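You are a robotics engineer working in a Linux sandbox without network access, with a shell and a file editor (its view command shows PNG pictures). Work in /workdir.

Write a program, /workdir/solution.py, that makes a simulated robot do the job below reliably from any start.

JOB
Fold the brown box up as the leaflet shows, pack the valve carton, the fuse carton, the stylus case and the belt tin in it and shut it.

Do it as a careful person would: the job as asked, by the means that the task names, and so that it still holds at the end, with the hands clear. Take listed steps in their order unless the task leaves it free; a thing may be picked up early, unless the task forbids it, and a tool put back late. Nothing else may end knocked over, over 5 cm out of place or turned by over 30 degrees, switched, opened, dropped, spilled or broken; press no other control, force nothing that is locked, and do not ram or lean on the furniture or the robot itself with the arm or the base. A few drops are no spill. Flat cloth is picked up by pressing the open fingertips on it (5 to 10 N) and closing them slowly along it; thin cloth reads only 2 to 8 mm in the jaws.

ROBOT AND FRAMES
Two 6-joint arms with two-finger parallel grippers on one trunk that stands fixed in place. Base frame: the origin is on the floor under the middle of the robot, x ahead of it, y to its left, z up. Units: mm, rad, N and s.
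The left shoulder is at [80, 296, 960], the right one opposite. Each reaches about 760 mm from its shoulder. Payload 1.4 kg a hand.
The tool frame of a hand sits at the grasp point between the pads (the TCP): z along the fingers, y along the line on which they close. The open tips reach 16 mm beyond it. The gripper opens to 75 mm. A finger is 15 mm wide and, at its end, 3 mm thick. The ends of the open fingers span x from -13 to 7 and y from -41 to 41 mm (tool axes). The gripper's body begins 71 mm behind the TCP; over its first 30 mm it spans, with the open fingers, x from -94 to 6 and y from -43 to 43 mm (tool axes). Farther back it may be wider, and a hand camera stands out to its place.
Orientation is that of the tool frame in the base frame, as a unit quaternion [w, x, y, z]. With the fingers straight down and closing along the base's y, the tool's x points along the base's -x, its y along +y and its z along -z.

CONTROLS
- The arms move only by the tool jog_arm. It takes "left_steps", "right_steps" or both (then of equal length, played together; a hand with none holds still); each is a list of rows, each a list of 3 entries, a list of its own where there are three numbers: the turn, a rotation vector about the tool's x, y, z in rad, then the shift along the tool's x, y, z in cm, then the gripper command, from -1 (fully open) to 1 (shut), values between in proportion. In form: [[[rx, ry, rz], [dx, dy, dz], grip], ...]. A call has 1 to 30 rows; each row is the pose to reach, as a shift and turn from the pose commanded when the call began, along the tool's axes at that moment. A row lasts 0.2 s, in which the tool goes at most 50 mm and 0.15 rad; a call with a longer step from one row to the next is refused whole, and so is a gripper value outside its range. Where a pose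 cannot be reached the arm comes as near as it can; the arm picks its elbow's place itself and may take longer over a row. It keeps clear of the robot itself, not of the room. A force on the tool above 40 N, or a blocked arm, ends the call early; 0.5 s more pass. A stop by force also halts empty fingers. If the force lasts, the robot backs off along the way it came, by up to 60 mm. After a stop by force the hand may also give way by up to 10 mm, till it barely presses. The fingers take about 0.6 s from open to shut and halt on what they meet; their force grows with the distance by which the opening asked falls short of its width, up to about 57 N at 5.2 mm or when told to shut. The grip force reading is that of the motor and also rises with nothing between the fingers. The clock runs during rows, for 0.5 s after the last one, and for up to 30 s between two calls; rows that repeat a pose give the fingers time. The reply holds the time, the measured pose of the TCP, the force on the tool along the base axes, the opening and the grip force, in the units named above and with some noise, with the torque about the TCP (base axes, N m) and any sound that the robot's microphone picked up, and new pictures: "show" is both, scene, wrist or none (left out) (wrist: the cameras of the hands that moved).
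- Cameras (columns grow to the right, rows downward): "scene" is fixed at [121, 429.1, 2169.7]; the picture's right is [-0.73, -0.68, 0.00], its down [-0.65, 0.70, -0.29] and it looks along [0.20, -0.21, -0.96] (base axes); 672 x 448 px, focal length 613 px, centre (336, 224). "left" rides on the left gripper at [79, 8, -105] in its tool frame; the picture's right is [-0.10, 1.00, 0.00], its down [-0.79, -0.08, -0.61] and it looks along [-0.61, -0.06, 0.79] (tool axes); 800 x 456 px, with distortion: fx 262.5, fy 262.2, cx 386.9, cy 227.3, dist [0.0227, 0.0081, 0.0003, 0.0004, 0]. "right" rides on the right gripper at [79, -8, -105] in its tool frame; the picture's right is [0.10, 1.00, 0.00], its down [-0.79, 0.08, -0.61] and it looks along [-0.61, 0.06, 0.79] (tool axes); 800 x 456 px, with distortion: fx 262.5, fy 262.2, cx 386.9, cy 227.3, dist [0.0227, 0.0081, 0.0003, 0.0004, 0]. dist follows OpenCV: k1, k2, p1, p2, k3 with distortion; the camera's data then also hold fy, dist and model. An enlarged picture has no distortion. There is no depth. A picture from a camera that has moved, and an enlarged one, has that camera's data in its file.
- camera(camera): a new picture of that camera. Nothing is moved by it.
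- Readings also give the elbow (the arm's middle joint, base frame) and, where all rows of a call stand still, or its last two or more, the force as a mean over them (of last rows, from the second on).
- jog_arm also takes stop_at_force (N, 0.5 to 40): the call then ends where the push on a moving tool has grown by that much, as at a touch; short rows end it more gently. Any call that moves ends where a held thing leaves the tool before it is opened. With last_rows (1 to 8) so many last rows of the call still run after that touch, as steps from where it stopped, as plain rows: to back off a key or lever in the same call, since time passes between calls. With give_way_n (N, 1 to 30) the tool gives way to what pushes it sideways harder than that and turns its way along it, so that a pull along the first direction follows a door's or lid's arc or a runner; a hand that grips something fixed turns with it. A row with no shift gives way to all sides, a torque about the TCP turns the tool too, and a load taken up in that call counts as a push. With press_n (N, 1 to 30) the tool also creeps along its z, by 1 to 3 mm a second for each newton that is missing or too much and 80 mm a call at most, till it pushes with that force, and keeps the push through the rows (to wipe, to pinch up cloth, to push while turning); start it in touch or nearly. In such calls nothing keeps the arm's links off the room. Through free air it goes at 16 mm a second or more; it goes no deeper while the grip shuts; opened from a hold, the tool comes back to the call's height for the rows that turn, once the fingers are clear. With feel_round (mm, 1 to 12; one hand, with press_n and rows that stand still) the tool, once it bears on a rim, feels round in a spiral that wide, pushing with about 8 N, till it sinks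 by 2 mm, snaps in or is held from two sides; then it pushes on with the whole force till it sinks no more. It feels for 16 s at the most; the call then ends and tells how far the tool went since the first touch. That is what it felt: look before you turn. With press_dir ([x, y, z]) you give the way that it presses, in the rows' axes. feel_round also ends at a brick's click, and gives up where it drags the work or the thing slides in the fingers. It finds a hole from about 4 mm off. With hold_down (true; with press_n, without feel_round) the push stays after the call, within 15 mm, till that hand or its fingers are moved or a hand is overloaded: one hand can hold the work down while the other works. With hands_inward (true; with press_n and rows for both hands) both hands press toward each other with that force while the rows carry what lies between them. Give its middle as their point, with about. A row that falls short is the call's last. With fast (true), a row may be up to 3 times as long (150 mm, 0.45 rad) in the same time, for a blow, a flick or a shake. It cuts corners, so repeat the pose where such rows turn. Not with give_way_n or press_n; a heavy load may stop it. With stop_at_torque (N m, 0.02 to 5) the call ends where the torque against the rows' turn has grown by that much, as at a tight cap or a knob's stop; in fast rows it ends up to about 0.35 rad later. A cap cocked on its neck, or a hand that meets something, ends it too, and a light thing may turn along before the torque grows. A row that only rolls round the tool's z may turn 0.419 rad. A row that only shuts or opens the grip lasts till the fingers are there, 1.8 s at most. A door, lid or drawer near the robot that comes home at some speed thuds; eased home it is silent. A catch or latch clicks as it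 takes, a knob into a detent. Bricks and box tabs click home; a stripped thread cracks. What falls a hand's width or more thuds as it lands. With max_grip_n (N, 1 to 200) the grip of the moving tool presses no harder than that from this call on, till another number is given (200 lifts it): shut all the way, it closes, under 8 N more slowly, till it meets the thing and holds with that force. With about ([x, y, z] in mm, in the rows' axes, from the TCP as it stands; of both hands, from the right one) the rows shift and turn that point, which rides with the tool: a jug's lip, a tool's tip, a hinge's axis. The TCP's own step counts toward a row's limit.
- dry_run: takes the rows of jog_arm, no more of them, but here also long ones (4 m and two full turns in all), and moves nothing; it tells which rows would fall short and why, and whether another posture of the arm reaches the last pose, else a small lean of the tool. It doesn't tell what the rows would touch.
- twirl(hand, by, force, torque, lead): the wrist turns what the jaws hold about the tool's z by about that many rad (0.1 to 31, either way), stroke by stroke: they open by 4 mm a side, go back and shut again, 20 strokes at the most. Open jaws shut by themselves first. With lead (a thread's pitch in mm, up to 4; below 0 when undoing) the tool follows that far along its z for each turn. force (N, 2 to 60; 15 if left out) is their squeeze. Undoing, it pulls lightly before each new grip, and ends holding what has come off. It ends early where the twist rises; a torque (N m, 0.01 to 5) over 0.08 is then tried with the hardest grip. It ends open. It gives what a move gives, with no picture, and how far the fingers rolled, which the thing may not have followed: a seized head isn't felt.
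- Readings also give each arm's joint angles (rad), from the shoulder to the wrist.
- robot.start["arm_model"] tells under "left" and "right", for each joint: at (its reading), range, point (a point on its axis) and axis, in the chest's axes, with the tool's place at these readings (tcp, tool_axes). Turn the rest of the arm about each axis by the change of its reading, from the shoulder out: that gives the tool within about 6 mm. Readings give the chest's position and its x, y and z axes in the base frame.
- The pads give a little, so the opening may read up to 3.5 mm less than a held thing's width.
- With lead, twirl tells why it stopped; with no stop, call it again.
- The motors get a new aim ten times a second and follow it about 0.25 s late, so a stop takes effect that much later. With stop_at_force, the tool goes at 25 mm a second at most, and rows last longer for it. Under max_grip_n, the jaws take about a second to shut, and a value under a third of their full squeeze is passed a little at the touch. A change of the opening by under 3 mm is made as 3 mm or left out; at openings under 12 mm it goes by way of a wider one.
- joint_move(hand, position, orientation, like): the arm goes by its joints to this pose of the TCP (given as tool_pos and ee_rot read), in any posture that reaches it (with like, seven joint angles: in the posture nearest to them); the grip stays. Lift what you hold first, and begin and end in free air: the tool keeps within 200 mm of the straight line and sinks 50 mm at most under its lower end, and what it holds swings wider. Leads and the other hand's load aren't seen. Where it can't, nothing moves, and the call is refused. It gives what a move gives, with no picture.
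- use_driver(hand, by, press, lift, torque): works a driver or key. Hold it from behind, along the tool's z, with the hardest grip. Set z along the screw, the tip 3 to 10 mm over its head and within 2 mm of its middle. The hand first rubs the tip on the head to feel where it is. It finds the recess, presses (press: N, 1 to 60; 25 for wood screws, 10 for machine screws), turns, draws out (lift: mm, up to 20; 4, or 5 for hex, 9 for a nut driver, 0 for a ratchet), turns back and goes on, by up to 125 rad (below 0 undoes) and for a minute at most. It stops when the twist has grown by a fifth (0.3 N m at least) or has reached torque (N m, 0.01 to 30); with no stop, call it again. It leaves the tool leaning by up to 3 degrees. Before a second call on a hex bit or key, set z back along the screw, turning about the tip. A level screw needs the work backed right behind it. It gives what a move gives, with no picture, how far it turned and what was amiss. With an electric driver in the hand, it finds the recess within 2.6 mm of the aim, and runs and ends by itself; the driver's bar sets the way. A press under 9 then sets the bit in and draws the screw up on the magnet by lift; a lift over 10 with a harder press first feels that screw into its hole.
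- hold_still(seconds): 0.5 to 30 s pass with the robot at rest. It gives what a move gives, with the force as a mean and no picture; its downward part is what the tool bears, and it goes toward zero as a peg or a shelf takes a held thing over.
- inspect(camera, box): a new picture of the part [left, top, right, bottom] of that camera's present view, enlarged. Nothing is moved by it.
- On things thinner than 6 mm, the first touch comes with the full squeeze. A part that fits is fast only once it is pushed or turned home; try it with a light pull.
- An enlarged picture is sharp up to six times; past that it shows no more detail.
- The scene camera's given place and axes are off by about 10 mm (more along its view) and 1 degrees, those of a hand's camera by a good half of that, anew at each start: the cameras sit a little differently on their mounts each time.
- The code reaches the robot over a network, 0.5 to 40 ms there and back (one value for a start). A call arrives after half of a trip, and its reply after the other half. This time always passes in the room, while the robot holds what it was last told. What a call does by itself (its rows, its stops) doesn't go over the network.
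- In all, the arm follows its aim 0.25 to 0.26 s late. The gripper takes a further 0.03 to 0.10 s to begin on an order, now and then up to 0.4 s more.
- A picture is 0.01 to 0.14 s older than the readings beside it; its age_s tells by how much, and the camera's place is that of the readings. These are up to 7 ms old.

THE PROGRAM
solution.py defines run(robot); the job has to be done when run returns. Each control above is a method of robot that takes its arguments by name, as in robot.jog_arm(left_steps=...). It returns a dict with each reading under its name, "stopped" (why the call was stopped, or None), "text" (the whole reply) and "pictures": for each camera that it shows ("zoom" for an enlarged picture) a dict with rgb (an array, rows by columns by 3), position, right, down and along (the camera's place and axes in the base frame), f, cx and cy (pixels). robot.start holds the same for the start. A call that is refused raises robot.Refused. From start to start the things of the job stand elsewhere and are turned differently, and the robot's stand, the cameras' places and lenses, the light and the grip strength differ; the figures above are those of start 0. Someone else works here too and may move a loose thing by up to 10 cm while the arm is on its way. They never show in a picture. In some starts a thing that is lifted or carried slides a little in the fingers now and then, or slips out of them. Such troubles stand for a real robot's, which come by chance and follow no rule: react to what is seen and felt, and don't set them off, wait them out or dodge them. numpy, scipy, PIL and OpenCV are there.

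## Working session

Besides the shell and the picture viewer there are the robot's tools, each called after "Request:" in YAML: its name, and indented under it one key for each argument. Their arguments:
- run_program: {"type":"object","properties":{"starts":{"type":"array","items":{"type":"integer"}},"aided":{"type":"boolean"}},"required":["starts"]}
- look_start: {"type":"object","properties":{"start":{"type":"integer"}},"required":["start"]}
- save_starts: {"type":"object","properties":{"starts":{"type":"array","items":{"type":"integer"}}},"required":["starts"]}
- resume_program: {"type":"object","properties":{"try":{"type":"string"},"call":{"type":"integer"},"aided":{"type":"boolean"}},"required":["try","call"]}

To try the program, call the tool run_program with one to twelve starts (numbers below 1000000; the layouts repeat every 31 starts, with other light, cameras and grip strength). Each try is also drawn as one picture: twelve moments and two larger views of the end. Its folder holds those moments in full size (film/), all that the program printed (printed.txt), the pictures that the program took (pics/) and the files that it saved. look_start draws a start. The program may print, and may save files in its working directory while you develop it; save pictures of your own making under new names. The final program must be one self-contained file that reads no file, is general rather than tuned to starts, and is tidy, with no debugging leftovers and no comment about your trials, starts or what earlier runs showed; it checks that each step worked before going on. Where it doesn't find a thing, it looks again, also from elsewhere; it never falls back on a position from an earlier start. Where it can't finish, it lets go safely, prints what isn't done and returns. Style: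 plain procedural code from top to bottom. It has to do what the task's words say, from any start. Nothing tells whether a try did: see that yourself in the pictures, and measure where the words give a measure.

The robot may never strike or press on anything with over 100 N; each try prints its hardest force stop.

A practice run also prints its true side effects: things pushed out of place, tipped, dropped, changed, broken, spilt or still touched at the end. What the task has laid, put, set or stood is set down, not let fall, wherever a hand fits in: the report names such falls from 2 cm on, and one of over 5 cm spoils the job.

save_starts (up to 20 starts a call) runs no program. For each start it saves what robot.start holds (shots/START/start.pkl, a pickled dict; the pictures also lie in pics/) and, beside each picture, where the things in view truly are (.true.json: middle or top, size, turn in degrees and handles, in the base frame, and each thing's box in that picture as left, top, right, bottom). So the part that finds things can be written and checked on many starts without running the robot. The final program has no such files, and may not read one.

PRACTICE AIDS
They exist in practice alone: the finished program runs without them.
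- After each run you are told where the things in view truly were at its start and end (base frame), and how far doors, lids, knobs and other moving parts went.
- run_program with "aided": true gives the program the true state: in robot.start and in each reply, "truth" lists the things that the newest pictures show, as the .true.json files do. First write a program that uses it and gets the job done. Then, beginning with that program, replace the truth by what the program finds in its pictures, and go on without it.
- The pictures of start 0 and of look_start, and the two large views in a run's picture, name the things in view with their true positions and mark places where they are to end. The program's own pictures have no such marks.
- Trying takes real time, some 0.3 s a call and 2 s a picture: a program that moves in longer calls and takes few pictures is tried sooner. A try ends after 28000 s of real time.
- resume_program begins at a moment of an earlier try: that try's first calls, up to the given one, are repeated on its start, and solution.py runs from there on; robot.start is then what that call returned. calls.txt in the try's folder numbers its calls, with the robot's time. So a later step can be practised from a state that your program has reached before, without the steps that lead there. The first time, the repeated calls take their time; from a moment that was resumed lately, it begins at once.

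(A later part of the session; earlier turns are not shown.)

```bash
cd /workdir; cat src/a_kin.py src/b_move.py
```

```text
"""Folds a flat mailer box, packs four things in it and shuts it.

Lengths are in mm, forces in N, and angles in degrees except for the arms' joints. The pose of a hand is that of the
middle between its fingertips. The box frame lies on the table under the middle of the box's floor, with +y toward the
lid and +x toward the side called right.
"""
import re
from types import SimpleNamespace

import cv2
import numpy as np
from scipy.optimize import least_squares
from scipy.spatial import ConvexHull
from scipy.spatial.transform import Rotation

S = SimpleNamespace()
X, Y, Z = np.eye(3)
ZERO = np.zeros(3)
TABLE = 740.0


class Setback(Exception):
    """A step did not go as meant; the caller lets go, looks again and tries anew."""


# ---------------------------------------------------------------- geometry

def sin(angle):
    return np.sin(np.radians(angle))


def cos(angle):
    return np.cos(np.radians(angle))


def atan2(y, x):
    return np.degrees(np.arctan2(y, x))


def unit(vector):
    return vector / np.maximum(np.linalg.norm(vector, axis=-1, keepdims=True), 1e-9)


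def heading(azimuth):
    return np.array([cos(azimuth), sin(azimuth), 0.0])


def pose(rotation, place=ZERO):
    T = np.eye(4)
    T[:3, :3], T[:3, 3] = rotation, place
    return T


def shift(vector):
    return pose(np.eye(3), vector)


def raised(T, height):
    return shift(Z * height) @ T


def spin(vector):
    return cv2.Rodrigues(np.asarray(vector, float))[0]


def spin_of(rotation):
    return Rotation.from_matrix(rotation).as_rotvec()


def turn(axis, angle, point=ZERO):
    """The motion that turns by angle about the axis through point."""
    R = spin(np.asarray(axis, float) * np.radians(angle))
    return pose(R, point - R @ point)


def inverse(T):
    return pose(T[:3, :3].T, -T[:3, :3].T @ T[:3, 3])


def moved(T, points):
    return np.asarray(points, float) @ T[:3, :3].T + T[:3, 3]


def between(A, B, share):
    R = A[:3, :3] @ spin(share * spin_of(A[:3, :3].T @ B[:3, :3]))
    return pose(R, A[:3, 3] + share * (B[:3, 3] - A[:3, 3]))


def steps_needed(A, B, length, angle=0.12):
    far = np.linalg.norm(B[:3, 3] - A[:3, 3]) / length
    round_ = np.linalg.norm(spin_of(A[:3, :3].T @ B[:3, :3])) / angle
    return max(1, int(np.ceil(max(far, round_))))


def ramp(count, *ranges):
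    """count even steps through each (first, last) pair, without the first values."""
    return list(zip(*[np.linspace(a, b, count + 1)[1:] for a, b in ranges]))


def on_table(x, y, yaw):
    """The pose, or the array of poses, of something that lies flat on the table."""
    T = np.zeros(np.shape(x) + (4, 4))
    T[..., 0, 0] = T[..., 1, 1] = cos(yaw)
    T[..., 1, 0], T[..., 0, 1] = sin(yaw), -sin(yaw)
    T[..., 0, 3], T[..., 1, 3], T[..., 2, 3] = x, y, TABLE
    T[..., 2, 2] = T[..., 3, 3] = 1
    return T


def planar(T):
    return np.array([T[0, 3], T[1, 3], atan2(T[1, 0], T[0, 0])])


def hand_pose(place, camera_side, lean=0.0, toward=0.0):
    """Fingers down at place, the camera at the azimuth camera_side, the hand leaning toward another azimuth."""
    R = turn(heading(toward + 90), lean) @ turn(Z, camera_side) @ turn(X, 180)
    return pose(R[:3, :3], place)


def slanted(T, slant):
    """The hand leaning toward its camera, the lower corner of the fingertips at the height of their former end."""
    return T @ turn(Y, -slant) @ shift([0, 0, -6 * abs(np.tan(np.radians(slant)))])


# ---------------------------------------------------------------- the arms

HANDS = ('left', 'right')
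SIDE = {'left': 1, 'right': -1}
OTHER = {'left': 'right', 'right': 'left'}
SHOULDER = {hand: np.array([60, 300 * SIDE[hand], 960.4]) for hand in HANDS}
UPPER_ARM, FOREARM, FOREARM_BEND, WRIST_LINK = 263.9, 252.2, 0.240, 74.6
WRIST_TO_TIPS = np.array([43.9, 0, 182.0])
TCP_TO_TIPS = shift([0, 0, 16])
JOINTS = [0, 1, 3, 4, 5, 6]
LOWEST = np.array([-2.583, -1.536, 0.035, -1.536, 0.035, -2.059])
HIGHEST = np.array([3.019, 2.059, 3.054, 1.536, 3.107, 2.059])
STIFFNESS = np.array([80, 80, 80, 18, 11, 11.0]) * 1000
FRICTION_LAG = np.radians([0.15, 0.42, 0.42, 0.42, 0.3, 0.22])


def linkage(hand, q):
    """The pose of the fingertips, and a point on the axis and the axis of each joint."""
    side = SIDE[hand]
    swing = spin(-side * q[0] * Z)
    shoulder = SHOULDER[hand] + 20 * swing[:, 0]
    elbow = shoulder + UPPER_ARM * swing @ spin(q[1] * Y)[:, 2]
    wrist = elbow + FOREARM * swing @ spin((q[1] + q[2] - FOREARM_BEND) * Y)[:, 2]
    pitched = swing @ spin((q[1] + q[2] + q[3]) * Y)
    knuckle = wrist + WRIST_LINK * pitched[:, 2]
    R = pitched @ spin(-side * (q[4] - np.pi / 2) * X) @ spin(-side * q[5] * Z)
    points = np.array([SHOULDER[hand], shoulder, elbow, wrist, knuckle, knuckle])
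    axes = np.array([-side * Z, swing[:, 1], swing[:, 1], swing[:, 1], -side * pitched[:, 0], -side * R[:, 2]])
    return pose(R, knuckle + R @ WRIST_TO_TIPS), points, axes


def as_read(hand, q):
    return linkage(hand, q)[0]


def tips_at(hand, q, errors=None):
    """Where the fingertips truly are at these readings; errors holds the joints' offsets and a shift of the whole."""
    errors = S.errors[hand] if errors is None else errors
    return shift(errors[6:9]) @ as_read(hand, q + np.radians(errors[:6]))


def jacobian(hand, q, at):
    """How a point on the hand moves with each joint, a row to a joint."""
    T, points, axes = linkage(hand, q + np.radians(S.errors[hand][:6]))
    return np.cross(axes, moved(T, at) - points)


def solve_arm(hand, T):
    """The joint angles that give a pose or an array of poses, and how far the elbow is stretched (1: straight)."""
    side, R = SIDE[hand], T[..., :3, :3]
    wx, wy, wz = np.moveaxis(T[..., :3, 3] - R @ WRIST_TO_TIPS - SHOULDER[hand], -1, 0)
    swing = np.arctan2(wy, wx)
    c, s = np.cos(swing)[..., None], np.sin(swing)[..., None]
    out, across, up = c * R[..., 0, :] + s * R[..., 1, :], c * R[..., 1, :] - s * R[..., 0, :], R[..., 2, :]
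    pitch = np.arctan2(out[..., 2], up[..., 2]) % (2 * np.pi)
    tilt = -np.arcsin(np.clip(across[..., 2], -1, 1))
    ahead = np.cos(pitch) * out[..., 0] - np.sin(pitch) * up[..., 0]
    along = np.sin(pitch) * out[..., 0] + np.cos(pitch) * up[..., 0]
    roll = np.arctan2(np.cos(tilt) * across[..., 0] + np.sin(tilt) * along, ahead)
    far, high = np.hypot(wx, wy) - 20 - WRIST_LINK * np.sin(pitch), wz - WRIST_LINK * np.cos(pitch)
    stretch = (far ** 2 + high ** 2 - UPPER_ARM ** 2 - FOREARM ** 2) / (2 * UPPER_ARM * FOREARM)
    bend = np.arccos(np.clip(stretch, -1, 1))
    lift = np.arctan2(far, high) - np.arctan2(FOREARM * np.sin(bend), UPPER_ARM + FOREARM * np.cos(bend))
    elbow = bend + FOREARM_BEND
    q = np.stack([-side * swing, lift, elbow, pitch - lift - elbow, np.pi / 2 - side * tilt, -side * roll], -1)
    return q, stretch


def joints_for(hand, T):
    """The readings at which the fingertips truly are at T, and the room left to the nearest limit (below 0: none)."""
    q, stretch = solve_arm(hand, shift(-S.errors[hand][6:9]) @ T)
    q = q - np.radians(S.errors[hand][:6])
    return q, np.minimum(np.minimum(q - LOWEST, HIGHEST - q).min(-1), 2 * (1 - stretch) - 0.06)


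def finger_corners(gap, sign):
    """The hull of one finger in the hand's frame."""
    sections = [(0, -6, 2.3), (-26, -29, 7), (-46, -46, 17), (-70, -88, 32)]
    corners = [(x, sign * (gap / 2 + y), z) for z, back, thick in sections for x in (6, back) for y in (0, thick)]
    return np.array(corners, float)


def block(xs, ys, zs):
    return np.array([(x, y, z) for x in xs for y in ys for z in zs], float)


PALM = block((-95, 8), (-60, 60), (-84, -130))
WRIST = block((-80, -8), (-36, 36), (-130, -260))
CAMERA = block((0, 100), (-28, 28), (-105, -150))


def hand_parts(gap):
    return [finger_corners(gap, 1), finger_corners(gap, -1), PALM, WRIST, CAMERA]


# ---------------------------------------------------------------- moving

WORLD = np.eye(4)
OPEN, GENTLE = 75.0, 20


def way(T, gap=None, force=ZERO, at=ZERO, rows=1, stride=30):
    """A waypoint: a pose, the opening, the force put on the work and where on the hand it acts, and the pace."""
    return SimpleNamespace(pose=T, gap=gap, force=np.asarray(force, float), at=np.asarray(at, float), rows=rows,
                           stride=stride)


def ask(control, **arguments):
    try:
        reply = getattr(S.robot, control)(**arguments)
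    except S.robot.Refused as refusal:
        raise Setback(f'{control} was refused: {refusal}')
    if 'left_tool_pos' in reply:
        S.reading = reply
    S.heard += str(reply.get('heard', ''))
    return reply


def read_pose(hand):
    rotation = Rotation.from_quat(np.roll(S.reading[hand + '_ee_rot'], -1)).as_matrix()
    return pose(rotation, S.reading[hand + '_tool_pos']) @ TCP_TO_TIPS


def read_joints(hand):
    return solve_arm(hand, read_pose(hand))[0]


def true_pose(hand):
    return tips_at(hand, read_joints(hand))


def opening(hand):
    return S.reading[hand + '_finger_gap']


def squeeze(hand):
    return S.reading[hand + '_gripper_force']


def aim(hand):
    """The pose last aimed at, in the box frame."""
    return inverse(S.box) @ S.aim[hand].pose


def take_over(hand, gap):
    """After a stop, the arm holds the pose that it has got to."""
    S.command[hand], S.joints[hand] = read_pose(hand), read_joints(hand)
    S.aim[hand], S.lag[hand] = way(true_pose(hand), gap), np.zeros(6)


def command_for(hand, T, force, at):
    """The pose to command so that the soft arm, with its offsets and its friction, is at T and pushes with force."""
    q, room = joints_for(hand, T)
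    if room < -0.02:
        raise Setback(f'the {hand} arm does not reach {np.round(T[:3, 3])}')
    S.lag[hand] = np.clip(S.lag[hand] + (q - S.joints[hand]) * FRICTION_LAG / FRICTION_LAG[0], -FRICTION_LAG, FRICTION_LAG)
    S.joints[hand] = q
    bend = jacobian(hand, q, at) @ force / STIFFNESS
    bend *= min(1, 92 / (1e-6 + np.linalg.norm(bend @ jacobian(hand, q, ZERO))))
    return as_read(hand, np.clip(q + S.lag[hand] + bend, LOWEST + 0.003, HIGHEST - 0.003))


def rows_for(hand, waypoints, frame):
    rows = []
    for point in waypoints:
        start = S.aim[hand]
        end = way(frame @ point.pose, start.gap if point.gap is None else point.gap, frame[:3, :3] @ point.force, point.at)
        count = max(point.rows, steps_needed(start.pose, end.pose, point.stride))
        for share in np.arange(1, count + 1) / count:
            target = command_for(hand, between(start.pose, end.pose, share), start.force + share * (end.force - start.force),
                                 start.at + share * (end.at - start.at))
            rows.append((target, start.gap + share * (end.gap - start.gap)))
        S.aim[hand] = end
    return rows


def send(rows, grip):
    """Sends as many of the rows (a pose and a gap for each hand) as fit in a call; tells how many were carried out."""
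    steps, served = {hand: [] for hand in rows[0]}, []
    origin = {hand: TCP_TO_TIPS @ inverse(S.command[hand]) for hand in steps}
    for index, row in enumerate(rows):
        parts = max(steps_needed(S.command[hand], T, 44, 0.14) for hand, (T, _) in row.items())
        if len(served) + parts > 30:
            break
        for hand, (T, gap) in row.items():
            for part in range(1, parts + 1):
                change = origin[hand] @ between(S.command[hand], T, part / parts) @ inverse(TCP_TO_TIPS)
                steps[hand].append([spin_of(change[:3, :3]).tolist(), (change[:3, 3] / 10).tolist(),
                                    float(np.clip(1 - 2 * gap / OPEN, -1, 1))])
            S.command[hand] = T
        served += [index] * parts
    reply = ask('jog_arm', max_grip_n=grip if S.carrying is None else GENTLE, **{hand + '_steps': own for hand, own in steps.items()})
    trouble = reply['stopped'] or ' '.join(str(text) for key, text in reply.items() if 'out of reach' in key)
    if not trouble:
        return served[-1] + 1
    for hand in HANDS if reply['stopped'] else steps:
        S.command[hand] = read_pose(hand)
        S.adrift.add(hand)
    row = re.search(r'row (\d+)', trouble)
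    if 'left the tool' in trouble and S.carrying is None:
        return served[min(int(row[1]), len(served)) - 1 if row else -1]
    for hand in S.adrift:
        take_over(hand, S.aim[hand].gap)
    raise Setback(f'a move ended early: {trouble}')


def play(left=None, right=None, frame=None, grip=200):
    """Takes one hand or both through waypoints, given in the box frame unless another frame is named."""
    frame = S.box if frame is None else frame
    before = dict(S.aim)
    try:
        own = {hand: rows_for(hand, points, frame) for hand, points in zip(HANDS, (left, right)) if points}
    except Setback:
        S.aim = before
        raise
    rows = [{hand: own[hand][min(index, len(own[hand]) - 1)] for hand in own} for index in range(max(map(len, own.values())))]
    for _ in range(len(rows) + 3):
        rows = rows[send(rows, grip):]
        if not rows:
            return
    raise Setback('a move was stopped again and again')


def move(hand, waypoints, **options):
    play(**{hand: waypoints}, **options)


def outward(hand, place):
    """The azimuth from the shoulder to a place."""
    return atan2(place[1] - SHOULDER[hand][1], place[0] - SHOULDER[hand][0])


def eased(hand, T):
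    """The pose T, leaning toward the shoulder or away from it as little as the arm needs to reach it."""
    axis = heading(outward(hand, T[:3, 3]) + 90)
    for lean in (0, -5, 5, -10, 10, -15, 15, -20, 20, -30, 30, -40, -50):
        leaning = turn(axis, lean, T[:3, 3]) @ T
        if joints_for(hand, leaning)[1] > 0.06:
            return leaning
    return T


def at_height(hand, T, height):
    return eased(hand, raised(T, max(0, TABLE + height - T[2, 3])))


def travel(hand, goal, gap=None, height=None, frame=None):
    """Up to a clear height, over to above the goal by the joints, and down to the goal."""
    goal, height = (S.box if frame is None else frame) @ goal, height or clear_height()
    first, last = at_height(hand, S.aim[hand].pose, height), at_height(hand, goal, height)
    q_first, q_last = joints_for(hand, first)[0], joints_for(hand, last)[0]
    count = int(abs(q_last - q_first).max() / 0.3) + 1
    over = [tips_at(hand, q_first + (q_last - q_first) * k / count) for k in range(1, count + 1)]
    path = [way(first)] + [way(at_height(hand, T, height - 5), gap, stride=40) for T in over] + [way(goal), way(goal)]
    move(hand, path, frame=WORLD)


def rest_pose(hand):
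    return hand_pose([250, 370 * SIDE[hand], TABLE + 220], 180)


def anchor(hand, T):
    """Goes to T in free air by an absolute move, after which the pose commanded is known exactly."""
    q = joints_for(hand, T)[0]
    target = as_read(hand, q)
    tcp = target @ inverse(TCP_TO_TIPS)
    ask('joint_move', hand=hand, position=tcp[:3, 3].tolist(), like=np.insert(q, 2, 0).tolist(),
        orientation=np.roll(Rotation.from_matrix(tcp[:3, :3]).as_quat(), 1).tolist())
    S.command[hand], S.joints[hand], S.aim[hand] = target, q, way(T, S.aim[hand].gap)
    S.lag[hand] = np.zeros(6)
    S.adrift.discard(hand)


def park(hand):
    if np.linalg.norm(S.aim[hand].pose[:3, 3] - rest_pose(hand)[:3, 3]) > 20:
        travel(hand, rest_pose(hand), OPEN, max(130, clear_height()), WORLD)
    if hand in S.adrift:
        anchor(hand, rest_pose(hand))


def set_jaws(hand, gap, rows=3):
    move(hand, [way(aim(hand), gap), way(aim(hand), rows=rows)])


def clamp(hand, least, most, what):
    """Shuts the jaws, and makes sure that they hold something of a thickness between least and most."""
    set_jaws(hand, 0)
    if not least <= opening(hand) <= most:
        raise Setback(f'the {hand} hand did not get hold of the {what}')


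def let_go(hand, gap):
    set_jaws(hand, gap, 2)
    if opening(hand) < gap - 5:
        set_jaws(hand, gap + 5, 6)
    if opening(hand) < gap - 5:
        raise Setback(f'the {hand} hand did not open')


def follow(hand, steps, force, most):
    """Takes a hand through (waypoint, direction) steps, pushing harder that way until its fingertip keeps up."""
    for point, direction in steps:
        for _ in range(4):
            move(hand, [way(point.pose, point.gap, point.force + force * direction, point.at, rows=2)])
            push = S.box[:3, :3] @ direction
            behind = (moved(S.aim[hand].pose, point.at) - moved(true_pose(hand), point.at)) @ push
            levers = jacobian(hand, S.joints[hand], point.at) @ push
            force = float(np.clip(force + 0.7 * behind / (levers @ (levers / STIFFNESS)), 0, most))
            if behind < 5 or force >= most:
                break
    return force


def backed_out(T, length):
    return T @ shift([0, 0, -length])
```

```bash
cd /workdir; cat src/c_box.py src/d_survey.py
```

```text
# ---------------------------------------------------------------- the box and how it is seen

HALF_CARD = 1.4


def mirrored(outline):
    return [(-x, y) for x, y in reversed(outline)]


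def whole(half):
    return half + mirrored(half)


def panel_table():
    """For each panel: its parent, a point on its crease, the azimuth at which it lies from there, its outline."""
    panels = {
        'floor': (None, (0, 0), 0, whole([(96.5, -69), (96.5, 69)])),
        'front wall': ('floor', (0, -69), -90, whole([(97.6, -117), (97.6, -69)])),
        'wall top': ('front wall', (0, -117), -90, whole([(93.4, -124), (93.4, -117)])),
        'inner wall': ('wall top', (0, -124), -90,
                       whole([(35.6, -168), (37.5, -171), (68.3, -171), (70.3, -168), (90.5, -168), (93, -124)])),
        'back wall': ('floor', (0, 69), 90, whole([(96.7, 69), (96.7, 117)])),
        'lid': ('back wall', (0, 117), 90, whole([(92.8, 117), (92.8, 246)])),
        'lid flap': ('lid', (0, 246), 90, whole([(87.9, 246), (76.3, 285.6)])),
    }
    side = [(96.5, -65.8), (144.5, -65.8), (144.5, 65.8), (96.5, 65.8)]
    back_ear = [(99.8, 65.8), (142.6, 65.8), (142.7, 100.8), (133, 120.6), (99.8, 120.6)]
    front_ear = [(99.6, -124.5), (132.3, -124.5), (142.2, -104.9), (142.3, -65.8), (99.6, -65.8)]
    wing = [(92.2, 122.7), (100.5, 124.8), (108.6, 130.1), (116.4, 138.7), (125, 151.4), (132.8, 167.2), (133, 223),
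            (92.2, 239.2)]
    for name, sign in (('left', -1), ('right', 1)):
        flip = mirrored if sign < 0 else list
        panels[name + ' side'] = ('floor', (96.5 * sign, 0), 90 - 90 * sign, flip(side))
        panels[name + ' back ear'] = (name + ' side', (120 * sign, 65.8), 90, flip(back_ear))
        panels[name + ' front ear'] = (name + ' side', (120 * sign, -65.8), -90, flip(front_ear))
        panels[name + ' lid wing'] = ('lid', (92.2 * sign, 192), 90 - 90 * sign, flip(wing))
    return {name: SimpleNamespace(parent=parent, crease=np.r_[crease, HALF_CARD], out=out,
                                  axis=np.cross(heading(out), Z), outline=np.array(outline, float))
            for name, (parent, crease, out, outline) in panels.items()}


PANELS = panel_table()
NAMES = list(PANELS)


def lineage(name):
    return [] if name == 'floor' else [name] + lineage(PANELS[name].parent)


def edge_table():
    """Points along all outlines of the flat blank, each with its panel, its way, and the crease that it lies on."""
    rows = []
    for index, (name, panel) in enumerate(PANELS.items()):
        creases = [name] * (name != 'floor') + [other for other in NAMES if PANELS[other].parent == name]
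        for a, b in zip(panel.outline, np.roll(panel.outline, -1, 0)):
            length = np.linalg.norm(b - a)
            count = int((length - 2) / 4.5) if length > 7.5 else 0
            for share in (np.arange(count) + 0.5) / max(count, 1):
                point, way = np.r_[a + share * (b - a), HALF_CARD], np.r_[(b - a) / length, 0]
                on = [other for other in creases if abs(way @ PANELS[other].axis) > 0.99
                      and abs((point - PANELS[other].crease) @ heading(PANELS[other].out)) < 1]
                rows.append((index, point, way, NAMES.index(on[0]) if on else 0))
    panel, point, way, crease = (np.array(column) for column in zip(*rows))
    return SimpleNamespace(panel=panel, point=point, way=way, crease=crease)


def border_table():
    """For each panel, the lines that bound it as rows of (a, b, c), with a x + b y + c above 0 inside."""
    table = np.zeros((len(NAMES), 8, 3)) + [0, 0, 99]
    for index, panel in enumerate(PANELS.values()):
        hull = cv2.convexHull(panel.outline.astype('f4'))[:, 0].astype(float)
        inward = unit((np.roll(hull, -1, 0) - hull)[:, ::-1] * [-1, 1])
        table[index, :len(hull)] = np.c_[inward, -(inward * hull).sum(1)]
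    return table


EDGES, BORDERS = edge_table(), border_table()
CARRIES = np.array([[name in lineage(other) for other in NAMES] for name in NAMES])


def panel_frames(angles):
    """Where each panel of the flat blank gets to at these crease angles, in the box frame."""
    frames = {'floor': np.eye(4)}
    for name in NAMES[1:]:
        panel = PANELS[name]
        frames[name] = frames[panel.parent] @ turn(panel.axis, angles[name], panel.crease)
    return np.array(list(frames.values()))


def rays_meet_card(frames, eye, points, own):
    """Whether the sight line to each point meets another panel before the point, and whether behind it."""
    R, place = frames[:, :3, :3], frames[:, :3, 3]
    start = np.einsum('pji,pj->pi', R, eye - place)
    ray = (points - eye) @ R
    rise = np.where(abs(ray[..., 2]) < 1e-6, 1e-6, ray[..., 2])
    share = (HALF_CARD - start[:, None, 2]) / rise
    hit = start[:, None, :2] + share[..., None] * ray[..., :2]
    inside = (hit @ BORDERS[:, :, :2].transpose(0, 2, 1) + BORDERS[:, None, :, 2]).min(2)
    inside[own, np.arange(len(own))] = -99
    beyond = (share - 1) * abs(rise)
    return ((inside > -1) & (share > 0) & (beyond < -2)).any(0), ((inside > -2.5) & (beyond >= -2)).any(0)


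def visible_edges(angles, eye, part=None):
    """The edge points that show from eye, in the box frame; clear tells those with no card behind them."""
    frames = panel_frames(angles)
    fold = np.array([90] + [angles[name] for name in NAMES[1:]])[EDGES.crease]
    pick = (fold > 25) & (CARRIES[NAMES.index(part)][EDGES.panel] if part else True)
    panel, on_crease, fold = EDGES.panel[pick], EDGES.crease[pick] > 0, fold[pick]
    R = frames[panel, :3, :3]
    point = np.einsum('nij,nj->ni', R, EDGES.point[pick]) + frames[panel, :3, 3]
    way, face = np.einsum('nij,nj->ni', R, EDGES.way[pick]), R[:, :, 2]
    outward, sight = np.cross(way, face), unit(eye - point)
    facing, cut_shows = (sight * face).sum(1), (sight * outward).sum(1) > 0
    inner = on_crease & (facing > 0)
    layer = np.where(inner, 1, np.sign(facing) * np.where(cut_shows, -1, 1))
    away = outward * np.maximum(abs(facing), 0.05)[:, None] + face * (0.1 * layer)[:, None]
    point = point + HALF_CARD * (face * layer[:, None] - outward * (inner * np.minimum(fold / 90, 2))[:, None])
    hidden, backed = rays_meet_card(frames, eye, point, panel)
    keep = ~hidden & (point[:, 2] > -1)
    return SimpleNamespace(point=point[keep], way=way[keep], away=away[keep], panel=panel[keep], frames=frames,
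                           clear=(~backed & ~inner)[keep], crease=on_crease[keep])


def project(view, points):
    """The pixels of points given in the camera's frame; points out of its field land outside the picture."""
    depth = np.maximum(points[..., 2], 1.0)
    x, y = np.clip(points[..., 0] / depth, -3, 3), np.clip(points[..., 1] / depth, -3, 3)
    k1, k2, p1, p2, k3 = view.dist
    r = np.minimum(x * x + y * y, 4)
    grow = 1 + r * (k1 + r * (k2 + r * k3))
    x, y = x * grow + 2 * p1 * x * y + p2 * (r + 2 * x * x), y * grow + p1 * (r + 2 * y * y) + 2 * p2 * x * y
    return np.stack([x, y], -1) * view.focal + view.centre


def lookup(image, pixels):
    """The image's values at the nearest pixels, and 0 outside it."""
    column, row = np.rint(pixels[..., 0]).astype(int), np.rint(pixels[..., 1]).astype(int)
    inside = (column >= 0) & (column < image.shape[1]) & (row >= 0) & (row < image.shape[0])
    values = image[np.where(inside, row, 0), np.where(inside, column, 0)]
    return values * inside.reshape(inside.shape + (1,) * (image.ndim - 2))


def make_view(picture, hand, camera, hands):
    """A picture with its camera's true pose and the mask of where no hand is; hands holds their poses and gaps."""
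    rgb = picture['rgb'].astype('f4')
    view = SimpleNamespace(rgb=rgb, hand=hand, pose=camera, dist=picture.get('dist', np.zeros(5)), slopes={},
                           focal=np.array([picture['f'], picture.get('fy', picture['f'])]),
                           centre=np.array([picture['cx'], picture['cy']]) - 0.5)
    view.shades = np.dstack([rgb[..., 0] - 1.15 * rgb[..., 2], rgb.mean(2)])
    covered = np.zeros(rgb.shape[:2], 'u1')
    for name, (T, gap) in hands.items():
        parts = hand_parts(gap)[:3 if name == hand else 5]
        for corners in parts:
            points = moved(inverse(camera) @ T, corners)
            if points[:, 2].max() > 30:
                cv2.fillConvexPoly(covered, cv2.convexHull(np.rint(project(view, points)).astype('i4')), 1)
    covered[:2], covered[-2:], covered[:, :2], covered[:, -2:] = 1, 1, 1, 1
    view.room = cv2.distanceTransform(1 - covered, cv2.DIST_L2, 3)
    return view


def slopes(view, blur):
    """The gradients of brownness and of brightness, each against the brightness round it, and the free mask."""
    if blur not in view.slopes:
        soft = cv2.GaussianBlur(view.shades, (0, 0), blur)
        down, right = np.gradient(soft, axis=(0, 1))
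        scale = 2.5 * blur / (soft[..., 1:] + 15)
        free = (view.room > 4 + blur)[..., None]
        view.slopes[blur] = (np.dstack([right * scale, down * scale]) * free).astype('f4')
    return view.slopes[blur]


def image_edges(view, seen, edges):
    """Pixels, unit normals and lengths of the edge points; seen is the box's pose in the camera, or several."""
    R, place = np.swapaxes(seen[..., :3, :3], -1, -2), seen[..., None, :3, 3]
    pixels = project(view, edges.point @ R + place)
    along = project(view, (edges.point + edges.way) @ R + place) - pixels
    normal = unit(along[..., ::-1] * [1, -1])
    outward = project(view, (edges.point + edges.away) @ R + place) - pixels
    return pixels, normal * np.sign((normal * outward).sum(-1, keepdims=True)), np.linalg.norm(along, axis=-1)


def edge_score(view, seen, edges, blur):
    """How well the picture bears these edges out."""
    pixels, normal, length = image_edges(view, seen, edges)
    slope = lookup(slopes(view, blur), pixels)
    across = slope[..., :2] * normal[..., :1] + slope[..., 2:] * normal[..., 1:]
    along = slope[..., :2] * normal[..., 1:] - slope[..., 2:] * normal[..., :1]
    outline = np.tanh(-across[..., 0] / 0.25) - np.tanh(abs(along[..., 0]) / 0.25)
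    shading = np.tanh(abs(across[..., 1]) / 0.2) - np.tanh(abs(along[..., 1]) / 0.2)
    score = np.where(edges.clear, 0.8 * outline + 0.3 * shading, np.where(edges.crease, 0.25, 0.6) * shading)
    return ((score - 0.15 * slope.any(-1)) * np.minimum(length, 1.0)).sum(-1)


def search_pose(view, box, angles, reach, swing, step):
    """The best pose on a grid round box, reach wide to all sides and turned by up to swing."""
    edges = visible_edges(angles, moved(inverse(box), view.pose[:3, 3]))
    sparse = slice(None, None, 3 if step > 5 else 2)
    edges = SimpleNamespace(**{key: value[sparse] for key, value in vars(edges).items()})
    x, y, yaw = planar(box)
    far = np.linalg.norm(view.pose[:3, 3] - box[:3, 3])
    blur = float(np.clip(np.round(0.7 * step * view.focal[0] / far), 2, 6))
    dx, dy = np.mgrid[-reach:reach + 1:step, -reach:reach + 1:step].reshape(2, -1)
    best = (-np.inf, box)
    for twist in np.arange(-swing, swing + 0.1, step / 2):
        boxes = on_table(x + dx, y + dy, yaw + twist)
        score = edge_score(view, inverse(view.pose) @ boxes, edges, blur)
        if score.max() > best[0]:
            best = (score.max(), boxes[score.argmax()])
    return best[1]


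def search_angle(view, box, angles, name, low, high):
    seen, eye = inverse(view.pose) @ box, moved(inverse(box), view.pose[:3, 3])
    tries = np.arange(low, high + 0.1, 2.5)
    scores = [edge_score(view, seen, visible_edges({**angles, name: angle}, eye, name), 1.5) for angle in tries]
    return tries[np.argmax(scores)]


def nearest_edges(view, pixels, normal, clear, radius):
    """For each pixel, how far along its normal the picture's edge lies, whether there is one, and whether it shows."""
    offsets = np.arange(-radius - 1, radius + 1.1, 0.5)
    grid = (pixels[:, None] + normal[:, None] * offsets[:, None]).astype('f4')
    soft = cv2.GaussianBlur(view.shades, (0, 0), max(0.7, radius / 10))
    profile = cv2.remap(soft, grid[..., 0], grid[..., 1], cv2.INTER_LINEAR, borderMode=cv2.BORDER_REPLICATE)
    fall = (profile[:, :-2] - profile[:, 2:]) / (profile[..., 1].mean(1) + 15)[:, None, None] * max(1, radius / 8)
    strength = np.where(clear[:, None], fall[..., 0] + 0.25 * abs(fall[..., 1]), abs(fall[..., 1]))
    strength = strength * (lookup(view.room, grid)[:, 1:-1] > 3)
    offsets, rows = offsets[1:-1], np.arange(len(pixels))
    peak = np.clip((strength * (1 - 0.5 * (offsets / radius) ** 2)).argmax(1), 1, len(offsets) - 2)
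    before, top, after = (strength[rows, peak + k] for k in (-1, 0, 1))
    offset = offsets[peak] + np.clip(0.25 * (before - after) / np.minimum(before - 2 * top + after, -1e-6), -0.5, 0.5)
    shows = lookup(view.room, pixels) > 6
    return offset, shows & (top > np.where(clear, 0.04, 0.025)) & (top >= np.maximum(before, after)), shows


def fit_box(view, box, angles, slack, pose_slack, radii):
    """Draws the box's pose and the angles named in slack to the picture's edges; the slacks say how far they may go."""
    names, angles, eye = list(slack), dict(angles), view.pose[:3, 3]
    prior = 1 / np.r_[pose_slack, [slack[name] for name in names]] ** 2
    gone = np.zeros(len(prior))
    for radius in radii:
        seen = inverse(view.pose) @ box
        edges = visible_edges(angles, moved(inverse(box), eye))
        pixels, normal, length = image_edges(view, seen, edges)
        offset, found, shows = nearest_edges(view, pixels, normal, edges.clear, radius)
        motions = [np.broadcast_to(axis, edges.point.shape) for axis in (X, Y, Z)]
        motions += [np.cross(np.radians(axis), edges.point) for axis in (X, Y, Z)]
        for name in names:
            index, panel = NAMES.index(name), PANELS[name]
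            frame = edges.frames[index]
            swing = np.cross(np.radians(frame[:3, :3] @ panel.axis), edges.point - moved(frame, panel.crease))
            motions.append(swing * CARRIES[index][edges.panel][:, None])
        nudged = project(view, moved(seen, edges.point + 0.01 * np.array(motions)))
        rates = ((nudged - pixels) * normal).sum(-1).T / 0.01
        trust = found * np.minimum(length, 1) * np.where(edges.clear, 1, np.where(edges.crease, 0.1, 0.3))
        change = np.zeros(len(prior))
        for scale in (radius, radius / 2, radius / 3, radius / 4):
            weight = trust / (1 + ((offset - rates @ change) / scale) ** 2) ** 2 / max(1, radius / 4) ** 2
            known = rates.T @ (rates * weight[:, None])
            change = np.linalg.solve(known + np.diag(prior), rates.T @ (weight * offset) - prior * gone)
        gone += change
        box = box @ pose(spin(np.radians(change[3:6])), change[:3])
        for name, step in zip(names, change[6:]):
            angles[name] += step
    agrees, counts = found & (abs(offset - rates @ change) < 1.3), shows & edges.clear
    doubt = np.sqrt(np.diag(np.linalg.inv(known + np.diag(prior))))
    return SimpleNamespace(box=box, angles=angles, known=known[:6, :6], doubt=dict(zip(names, doubt[6:])),
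                           place_doubt=doubt[[0, 1, 5]].max(), support=(agrees & counts).sum(),
                           match=(agrees & counts).sum() / max(counts.sum(), 1))


# ---------------------------------------------------------------- calibration and the map of the table

USUAL_ERRORS = np.array([0.5] * 3 + [2.5] * 3 + [15] * 3 + [5, 5, 8] + [0.5] * 3)
FLAT = {name: 0.0 for name in NAMES[1:]}
MAT_RIM = 28.0
MAP_CELL = 4.0
MAP_X, MAP_Y = np.meshgrid(np.arange(100, 900, MAP_CELL), np.arange(-600, 800, MAP_CELL), indexing='ij')


def small_motion(values):
    return pose(spin(np.radians(values[3:])), values[:3])


def snapshot(hand):
    """A picture, with the readings of both arms and the camera's nominal seat on the hand."""
    picture = ask('camera', camera=hand)['pictures'][hand]
    axes = Rotation.from_matrix(np.array([picture['right'], picture['down'], picture['along']]).T).as_matrix()
    return SimpleNamespace(hand=hand, picture=picture, joints={name: read_joints(name) for name in HANDS},
                           gaps={name: opening(name) for name in HANDS},
                           seat=inverse(read_pose(hand)) @ pose(axes, picture['position']))


def camera_pose(shot, errors):
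    return tips_at(shot.hand, shot.joints[shot.hand], errors) @ shot.seat @ small_motion(errors[9:])


def view_of(shot):
    hands = {name: (tips_at(name, shot.joints[name]), shot.gaps[name]) for name in HANDS}
    return make_view(shot.picture, shot.hand, camera_pose(shot, S.errors[shot.hand]), hands)


def fingertip_corners(shot, mount):
    corners = [(6, sign * (shot.gaps[shot.hand] / 2 + 1.1), 0) for sign in (-1, 1)]
    return moved(inverse(shot.seat @ small_motion(mount)), corners)


def find_fingertips(shots, view):
    """The pixels of the two open fingertips, which stay dark while the scene behind them changes."""
    bright = np.percentile([shot.picture['rgb'].max(2) for shot in shots], 70, axis=0).astype('f4')
    tips = []
    for column, row in np.rint(project(view, fingertip_corners(shots[0], np.zeros(6)))).astype(int):
        patch = cv2.resize(bright[row - 30:row + 45, column - 30:column + 31], None, fx=4, fy=4, interpolation=cv2.INTER_CUBIC)
        dark = patch < (np.percentile(patch[-60:], 12) + np.median(patch[:60])) / 2
        labels = cv2.connectedComponents(dark.astype('u1'))[1]
        rows, columns = np.nonzero(labels == np.bincount(labels[-8:][dark[-8:]], minlength=1).argmax())
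        top = rows < rows.min() + 10
        tips.append((np.array([columns[top].mean(), rows[top].mean()]) + 0.5) / 4 + [column - 30.5, row - 30.5])
    return np.array(tips)


def solve_calibration(shots, fingertips, moved_at):
    """The errors of arms and cameras, and the blank's pose (anew from shot moved_at on), that suit the shots."""
    def misfit(values):
        arms = dict(zip(HANDS, values[:30].reshape(2, 15)))
        errors = [values[:30] / np.tile(USUAL_ERRORS, 2), (values[30:33] - values[33:]) / 100]
        for hand, q in S.first_joints.items():
            errors.append((tips_at(hand, q, arms[hand]) - as_read(hand, q))[:3, 3] / 5)
        for index, shot in enumerate(shots):
            blank = on_table(*(values[30:33] if index < moved_at else values[33:]))
            error = inverse(camera_pose(shot, arms[shot.hand]) @ shot.seen) @ blank
            error = shot.weights @ np.r_[error[:3, 3], np.degrees(spin_of(error[:3, :3]))]
            errors.append(error / (1 + error @ error / 100) ** 0.4)
        for hand, (shot, view, pixels) in fingertips.items():
            errors.append((project(view, fingertip_corners(shot, arms[hand][9:])) - pixels).ravel())
        return np.concatenate(errors)

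    start = [S.errors[hand] for hand in HANDS] + [planar(S.box)] * 2
    return least_squares(misfit, np.concatenate(start), loss='soft_l1', f_scale=3, max_nfev=12, ftol=1e-3)


def calibrate(shots, fingertips):
    best = solve_calibration(shots, fingertips, 0)
    if best.cost > 4 * len(shots) + 30:
        other = min((solve_calibration(shots, fingertips, k) for k in range(1, len(shots))), key=lambda fit: fit.cost, default=best)
        best = other if other.cost < best.cost - 20 else best
    for hand, values in zip(HANDS, best.x[:30].reshape(2, 15)):
        S.errors[hand] = values
        S.aim[hand] = way(tips_at(hand, S.joints[hand]), S.aim[hand].gap)
    S.box = on_table(*best.x[33:])
    return best.cost


def sight_blank(hand, searches):
    """A shot in which the flat blank was found, with its pose in the camera and how sure that is; or None."""
    shot = snapshot(hand)
    view = view_of(shot)
    for reach, swing, step in searches:
        guess = search_pose(view, S.box, FLAT, reach, swing, step)
        fit = fit_box(view, guess, FLAT, {}, [30, 30, 30, 5, 5, 8], (24, 24, 16, 12, 8, 5, 4, 3, 3)[0 if step > 5 else 3:])
        if fit.match > 0.6 and fit.support > 80:
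            _, points, axes = linkage(hand, shot.joints[hand])
            play_of_joints = np.c_[np.cross(axes, fit.box[:3, 3] - points) @ fit.box[:3, :3], np.degrees(axes @ fit.box[:3, :3])]
            spread = 0.0025 ** 2 * play_of_joints.T @ play_of_joints + np.linalg.inv(fit.known) + np.diag([0.2] * 3 + [0.003] * 3)
            shot.seen, shot.weights = inverse(view.pose) @ fit.box, np.linalg.cholesky(np.linalg.inv(spread)).T
            S.box = on_table(*planar(fit.box))
            return shot
    return None


def viewpoint(hand, target, roll=0, lean=0, sideways=0, height=180):
    """A reachable pose from which the hand's camera sees the target in the free part of its picture."""
    azimuth = outward(hand, target)
    for extra in (0, -8, 8, -16, 16, -24, -32, -40):
        T = turn(heading(azimuth), sideways) @ hand_pose(ZERO, azimuth + 180 + roll, lean + extra, azimuth)
        eye, ray = moved(T, [79, 0, -121]), T[:3, :3] @ [-sin(20), 0, cos(20)]
        T = shift(target - eye + ray * (TABLE + height + eye[2] - target[2]) / ray[2]) @ T
        T = shift(X * min(0, S.farthest - moved(T, np.vstack(hand_parts(OPEN)))[:, 0].max())) @ T
        if joints_for(hand, T)[1] > 0.1 and T[0, 3] > 200:
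            return T
    return None


def find_blank():
    """The first sight of the blank, from high up and from several places if need be."""
    for y, roll in ((170, 0), (260, 45), (60, -45), (330, 0), (0, 0)):
        S.box = on_table(450, y, 0)
        travel('left', viewpoint('left', S.box[:3, 3], roll, height=270), OPEN, 220, WORLD)
        shot = sight_blank('left', [(200, 65, 10)])
        if shot:
            return shot
    raise Setback('the flat box was not found')


def take_calibration_shots(hand, shots, fingertips, postures):
    for roll, lean, sideways, height in postures:
        own = [shot for shot in shots if shot.hand == hand]
        T = viewpoint(hand, moved(S.box, [0, 10 + 40 * SIDE[hand], 0]), roll, lean, sideways, height)
        if T is not None:
            travel(hand, T, OPEN, 130, WORLD)
            shot = sight_blank(hand, [(80, 10, 8) if len(own) < 2 else (24, 4, 4), (140, 40, 10)])
            if shot:
                shots.append(shot)
                calibrate(shots, fingertips)
    own = [shot for shot in shots if shot.hand == hand]
    if len(own) < 4:
        raise Setback(f'the {hand} camera saw the flat box too seldom')
    fingertips[hand] = (own[0], view_of(own[0]), find_fingertips(own, view_of(own[0])))
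    calibrate(shots, fingertips)


def table_picture(shots):
    """The table from above, put together from the shots, in colours against that of the mat, which is noted."""
    layers, greys = [], {hand: [] for hand in HANDS}
    for shot in shots:
        view = view_of(shot)
        cells = np.dstack([MAP_X, MAP_Y, MAP_X * 0 + TABLE])
        pixels = project(view, moved(inverse(view.pose), cells))
        blank = np.zeros(MAP_X.shape, 'u1')
        for panel in PANELS.values():
            corners = moved(view.pose @ shot.seen, np.c_[panel.outline, np.zeros(len(panel.outline))])
            cv2.fillPoly(blank, [np.rint(map_cell(corners)).astype('i4')], 1)
        apart = cv2.distanceTransform(1 - blank, cv2.DIST_L2, 3) * MAP_CELL
        steep = np.linalg.norm(cells - view.pose[:3, 3], axis=2) < 2.6 * (view.pose[2, 3] - TABLE)
        shows = (lookup(view.room, pixels) > 8) & steep
        colour = lookup(cv2.GaussianBlur(view.rgb, (0, 0), 1), pixels) + 3
        round_blank = colour[shows & (apart > 8) & (apart < 40)]
        brown = round_blank[:, 0] / round_blank[:, 2]
        greys[shot.hand].append(np.median(round_blank[brown <= np.median(brown)], 0))
        colour = colour / greys[shot.hand][-1]
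        colour[apart < 9] = 1
        layers.append(np.ma.array(colour, mask=np.repeat(~shows[..., None], 3, 2)))
    S.grey = {hand: np.median(greys[hand], 0) for hand in HANDS}
    return np.ma.median(np.ma.array(layers), 0).filled(np.nan)


def map_cell(points):
    return np.stack([points[..., 1] - MAP_Y[0, 0], points[..., 0] - MAP_X[0, 0]], -1) / MAP_CELL


def border_of_mat(brown, places, low, high):
    """Between low and high, the place at which the wooden rim gives way to the mat; a row of brown to each place."""
    step = np.nanmean(np.nan_to_num(np.roll(brown, 2, 0) + np.roll(brown, 4, 0) - np.roll(brown, -2, 0) - np.roll(brown, -4, 0)), 1)
    sharp = np.nan_to_num(np.roll(brown, 1, 0) - np.roll(brown, -1, 0)).mean(1)
    return places[np.argmax((step + sharp) * (places > low) * (places < high))]


def foot_of_leaflet(colour):
    """The middle and the azimuth of the line along which the leaflet stands on the mat."""
    light = np.nan_to_num(np.clip(colour[..., 2], 1, 1.6), nan=1)
    x, y = np.mgrid[520:860:4, -100:480:20].reshape(2, -1, 1)
    along, best = np.linspace(-200, 200, 30), (-np.inf,)
    for yaw in range(-24, 25, 2):
        line = np.dstack([x - along * sin(yaw), y + along * cos(yaw)])
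        step = sum(np.sign(k) * lookup(light, map_cell(line + [k, 0])) for k in (-12, -5, 5, 12)).mean(1)
        best = max(best, (step.max(), x[step.argmax(), 0], y[step.argmax(), 0], yaw))
    return best[1:]


def distance_from(mask):
    """How far each cell of the map lies outside the mask; below 0 inside it."""
    outside, inside = (cv2.distanceTransform(cells.astype('u1'), cv2.DIST_L2, 5) for cells in (~mask, mask))
    return (outside - inside - 0.5 * np.sign(outside - inside)) * MAP_CELL


def map_table(colour):
    """Finds the table's near and left edge, and how far each place is from the board and from the leaflet."""
    x, y, _ = planar(S.box)
    brown = np.clip(np.log(colour[..., 0] / colour[..., 2]) / 0.5, 0, 1)
    near = border_of_mat(brown[:, abs(MAP_Y[0] - y - 60) < 260], MAP_X[:, 0], 180, x - 60)
    left = -border_of_mat(brown[(MAP_X[:, 0] > near) & (MAP_X[:, 0] < near + 340), ::-1].T, -MAP_Y[0, ::-1], -760, -y - 200)
    S.near_edge, S.left_edge = near - MAT_RIM, left + MAT_RIM
    foot_x, foot_y, yaw = foot_of_leaflet(colour)
    behind = (MAP_X - foot_x) * cos(yaw) + (MAP_Y - foot_y) * sin(yaw)
    S.from_leaflet = distance_from((behind > 0) & (abs(MAP_Y - foot_y) < 240))
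    S.farthest = foot_x - 215 * abs(sin(yaw)) - 20
    wood = (np.nan_to_num(brown, nan=1) > 0.55) | (np.nanmax(abs(np.log(np.nan_to_num(colour, nan=1))), 2) > 0.7)
    wood &= (MAP_X > near + 6) & (MAP_Y < y - 100) & (behind < -10)
    wood = cv2.morphologyEx(wood.astype('u1'), cv2.MORPH_OPEN, np.ones((4, 4), 'u1'))
    board = np.maximum.accumulate(wood[:, ::-1], 1)[:, ::-1] > 0
    first = np.searchsorted(MAP_X[:, 0], near + 12)
    board[first - 12:first] = board[first]
    S.from_board = distance_from(board)


def survey():
    for hand in HANDS:
        anchor(hand, rest_pose(hand))
    shots, fingertips = [find_blank()], {}
    calibrate(shots, fingertips)
    S.farthest = moved(S.box, EDGES.point)[:, 0].max()
    take_calibration_shots('left', shots, fingertips, [(-80, -10, 0, 230), (80, -10, 0, 230), (95, 0, -25, 130),
                                                       (20, -35, 0, 130), (-95, 0, 25, 130), (0, 22, 0, 130),
                                                       (-30, -15, -35, 120), (30, -15, 35, 120)])
    park('left')
    take_calibration_shots('right', shots, fingertips, [(0, 0, 0, 250), (-75, -20, 0, 220), (75, -20, 0, 220),
                                                        (90, -45, 0, 120), (0, -10, 0, 130), (-30, -25, 30, 130),
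                                                        (40, -25, -30, 130)])
    park('right')
    map_table(table_picture(shots))
    return True
```

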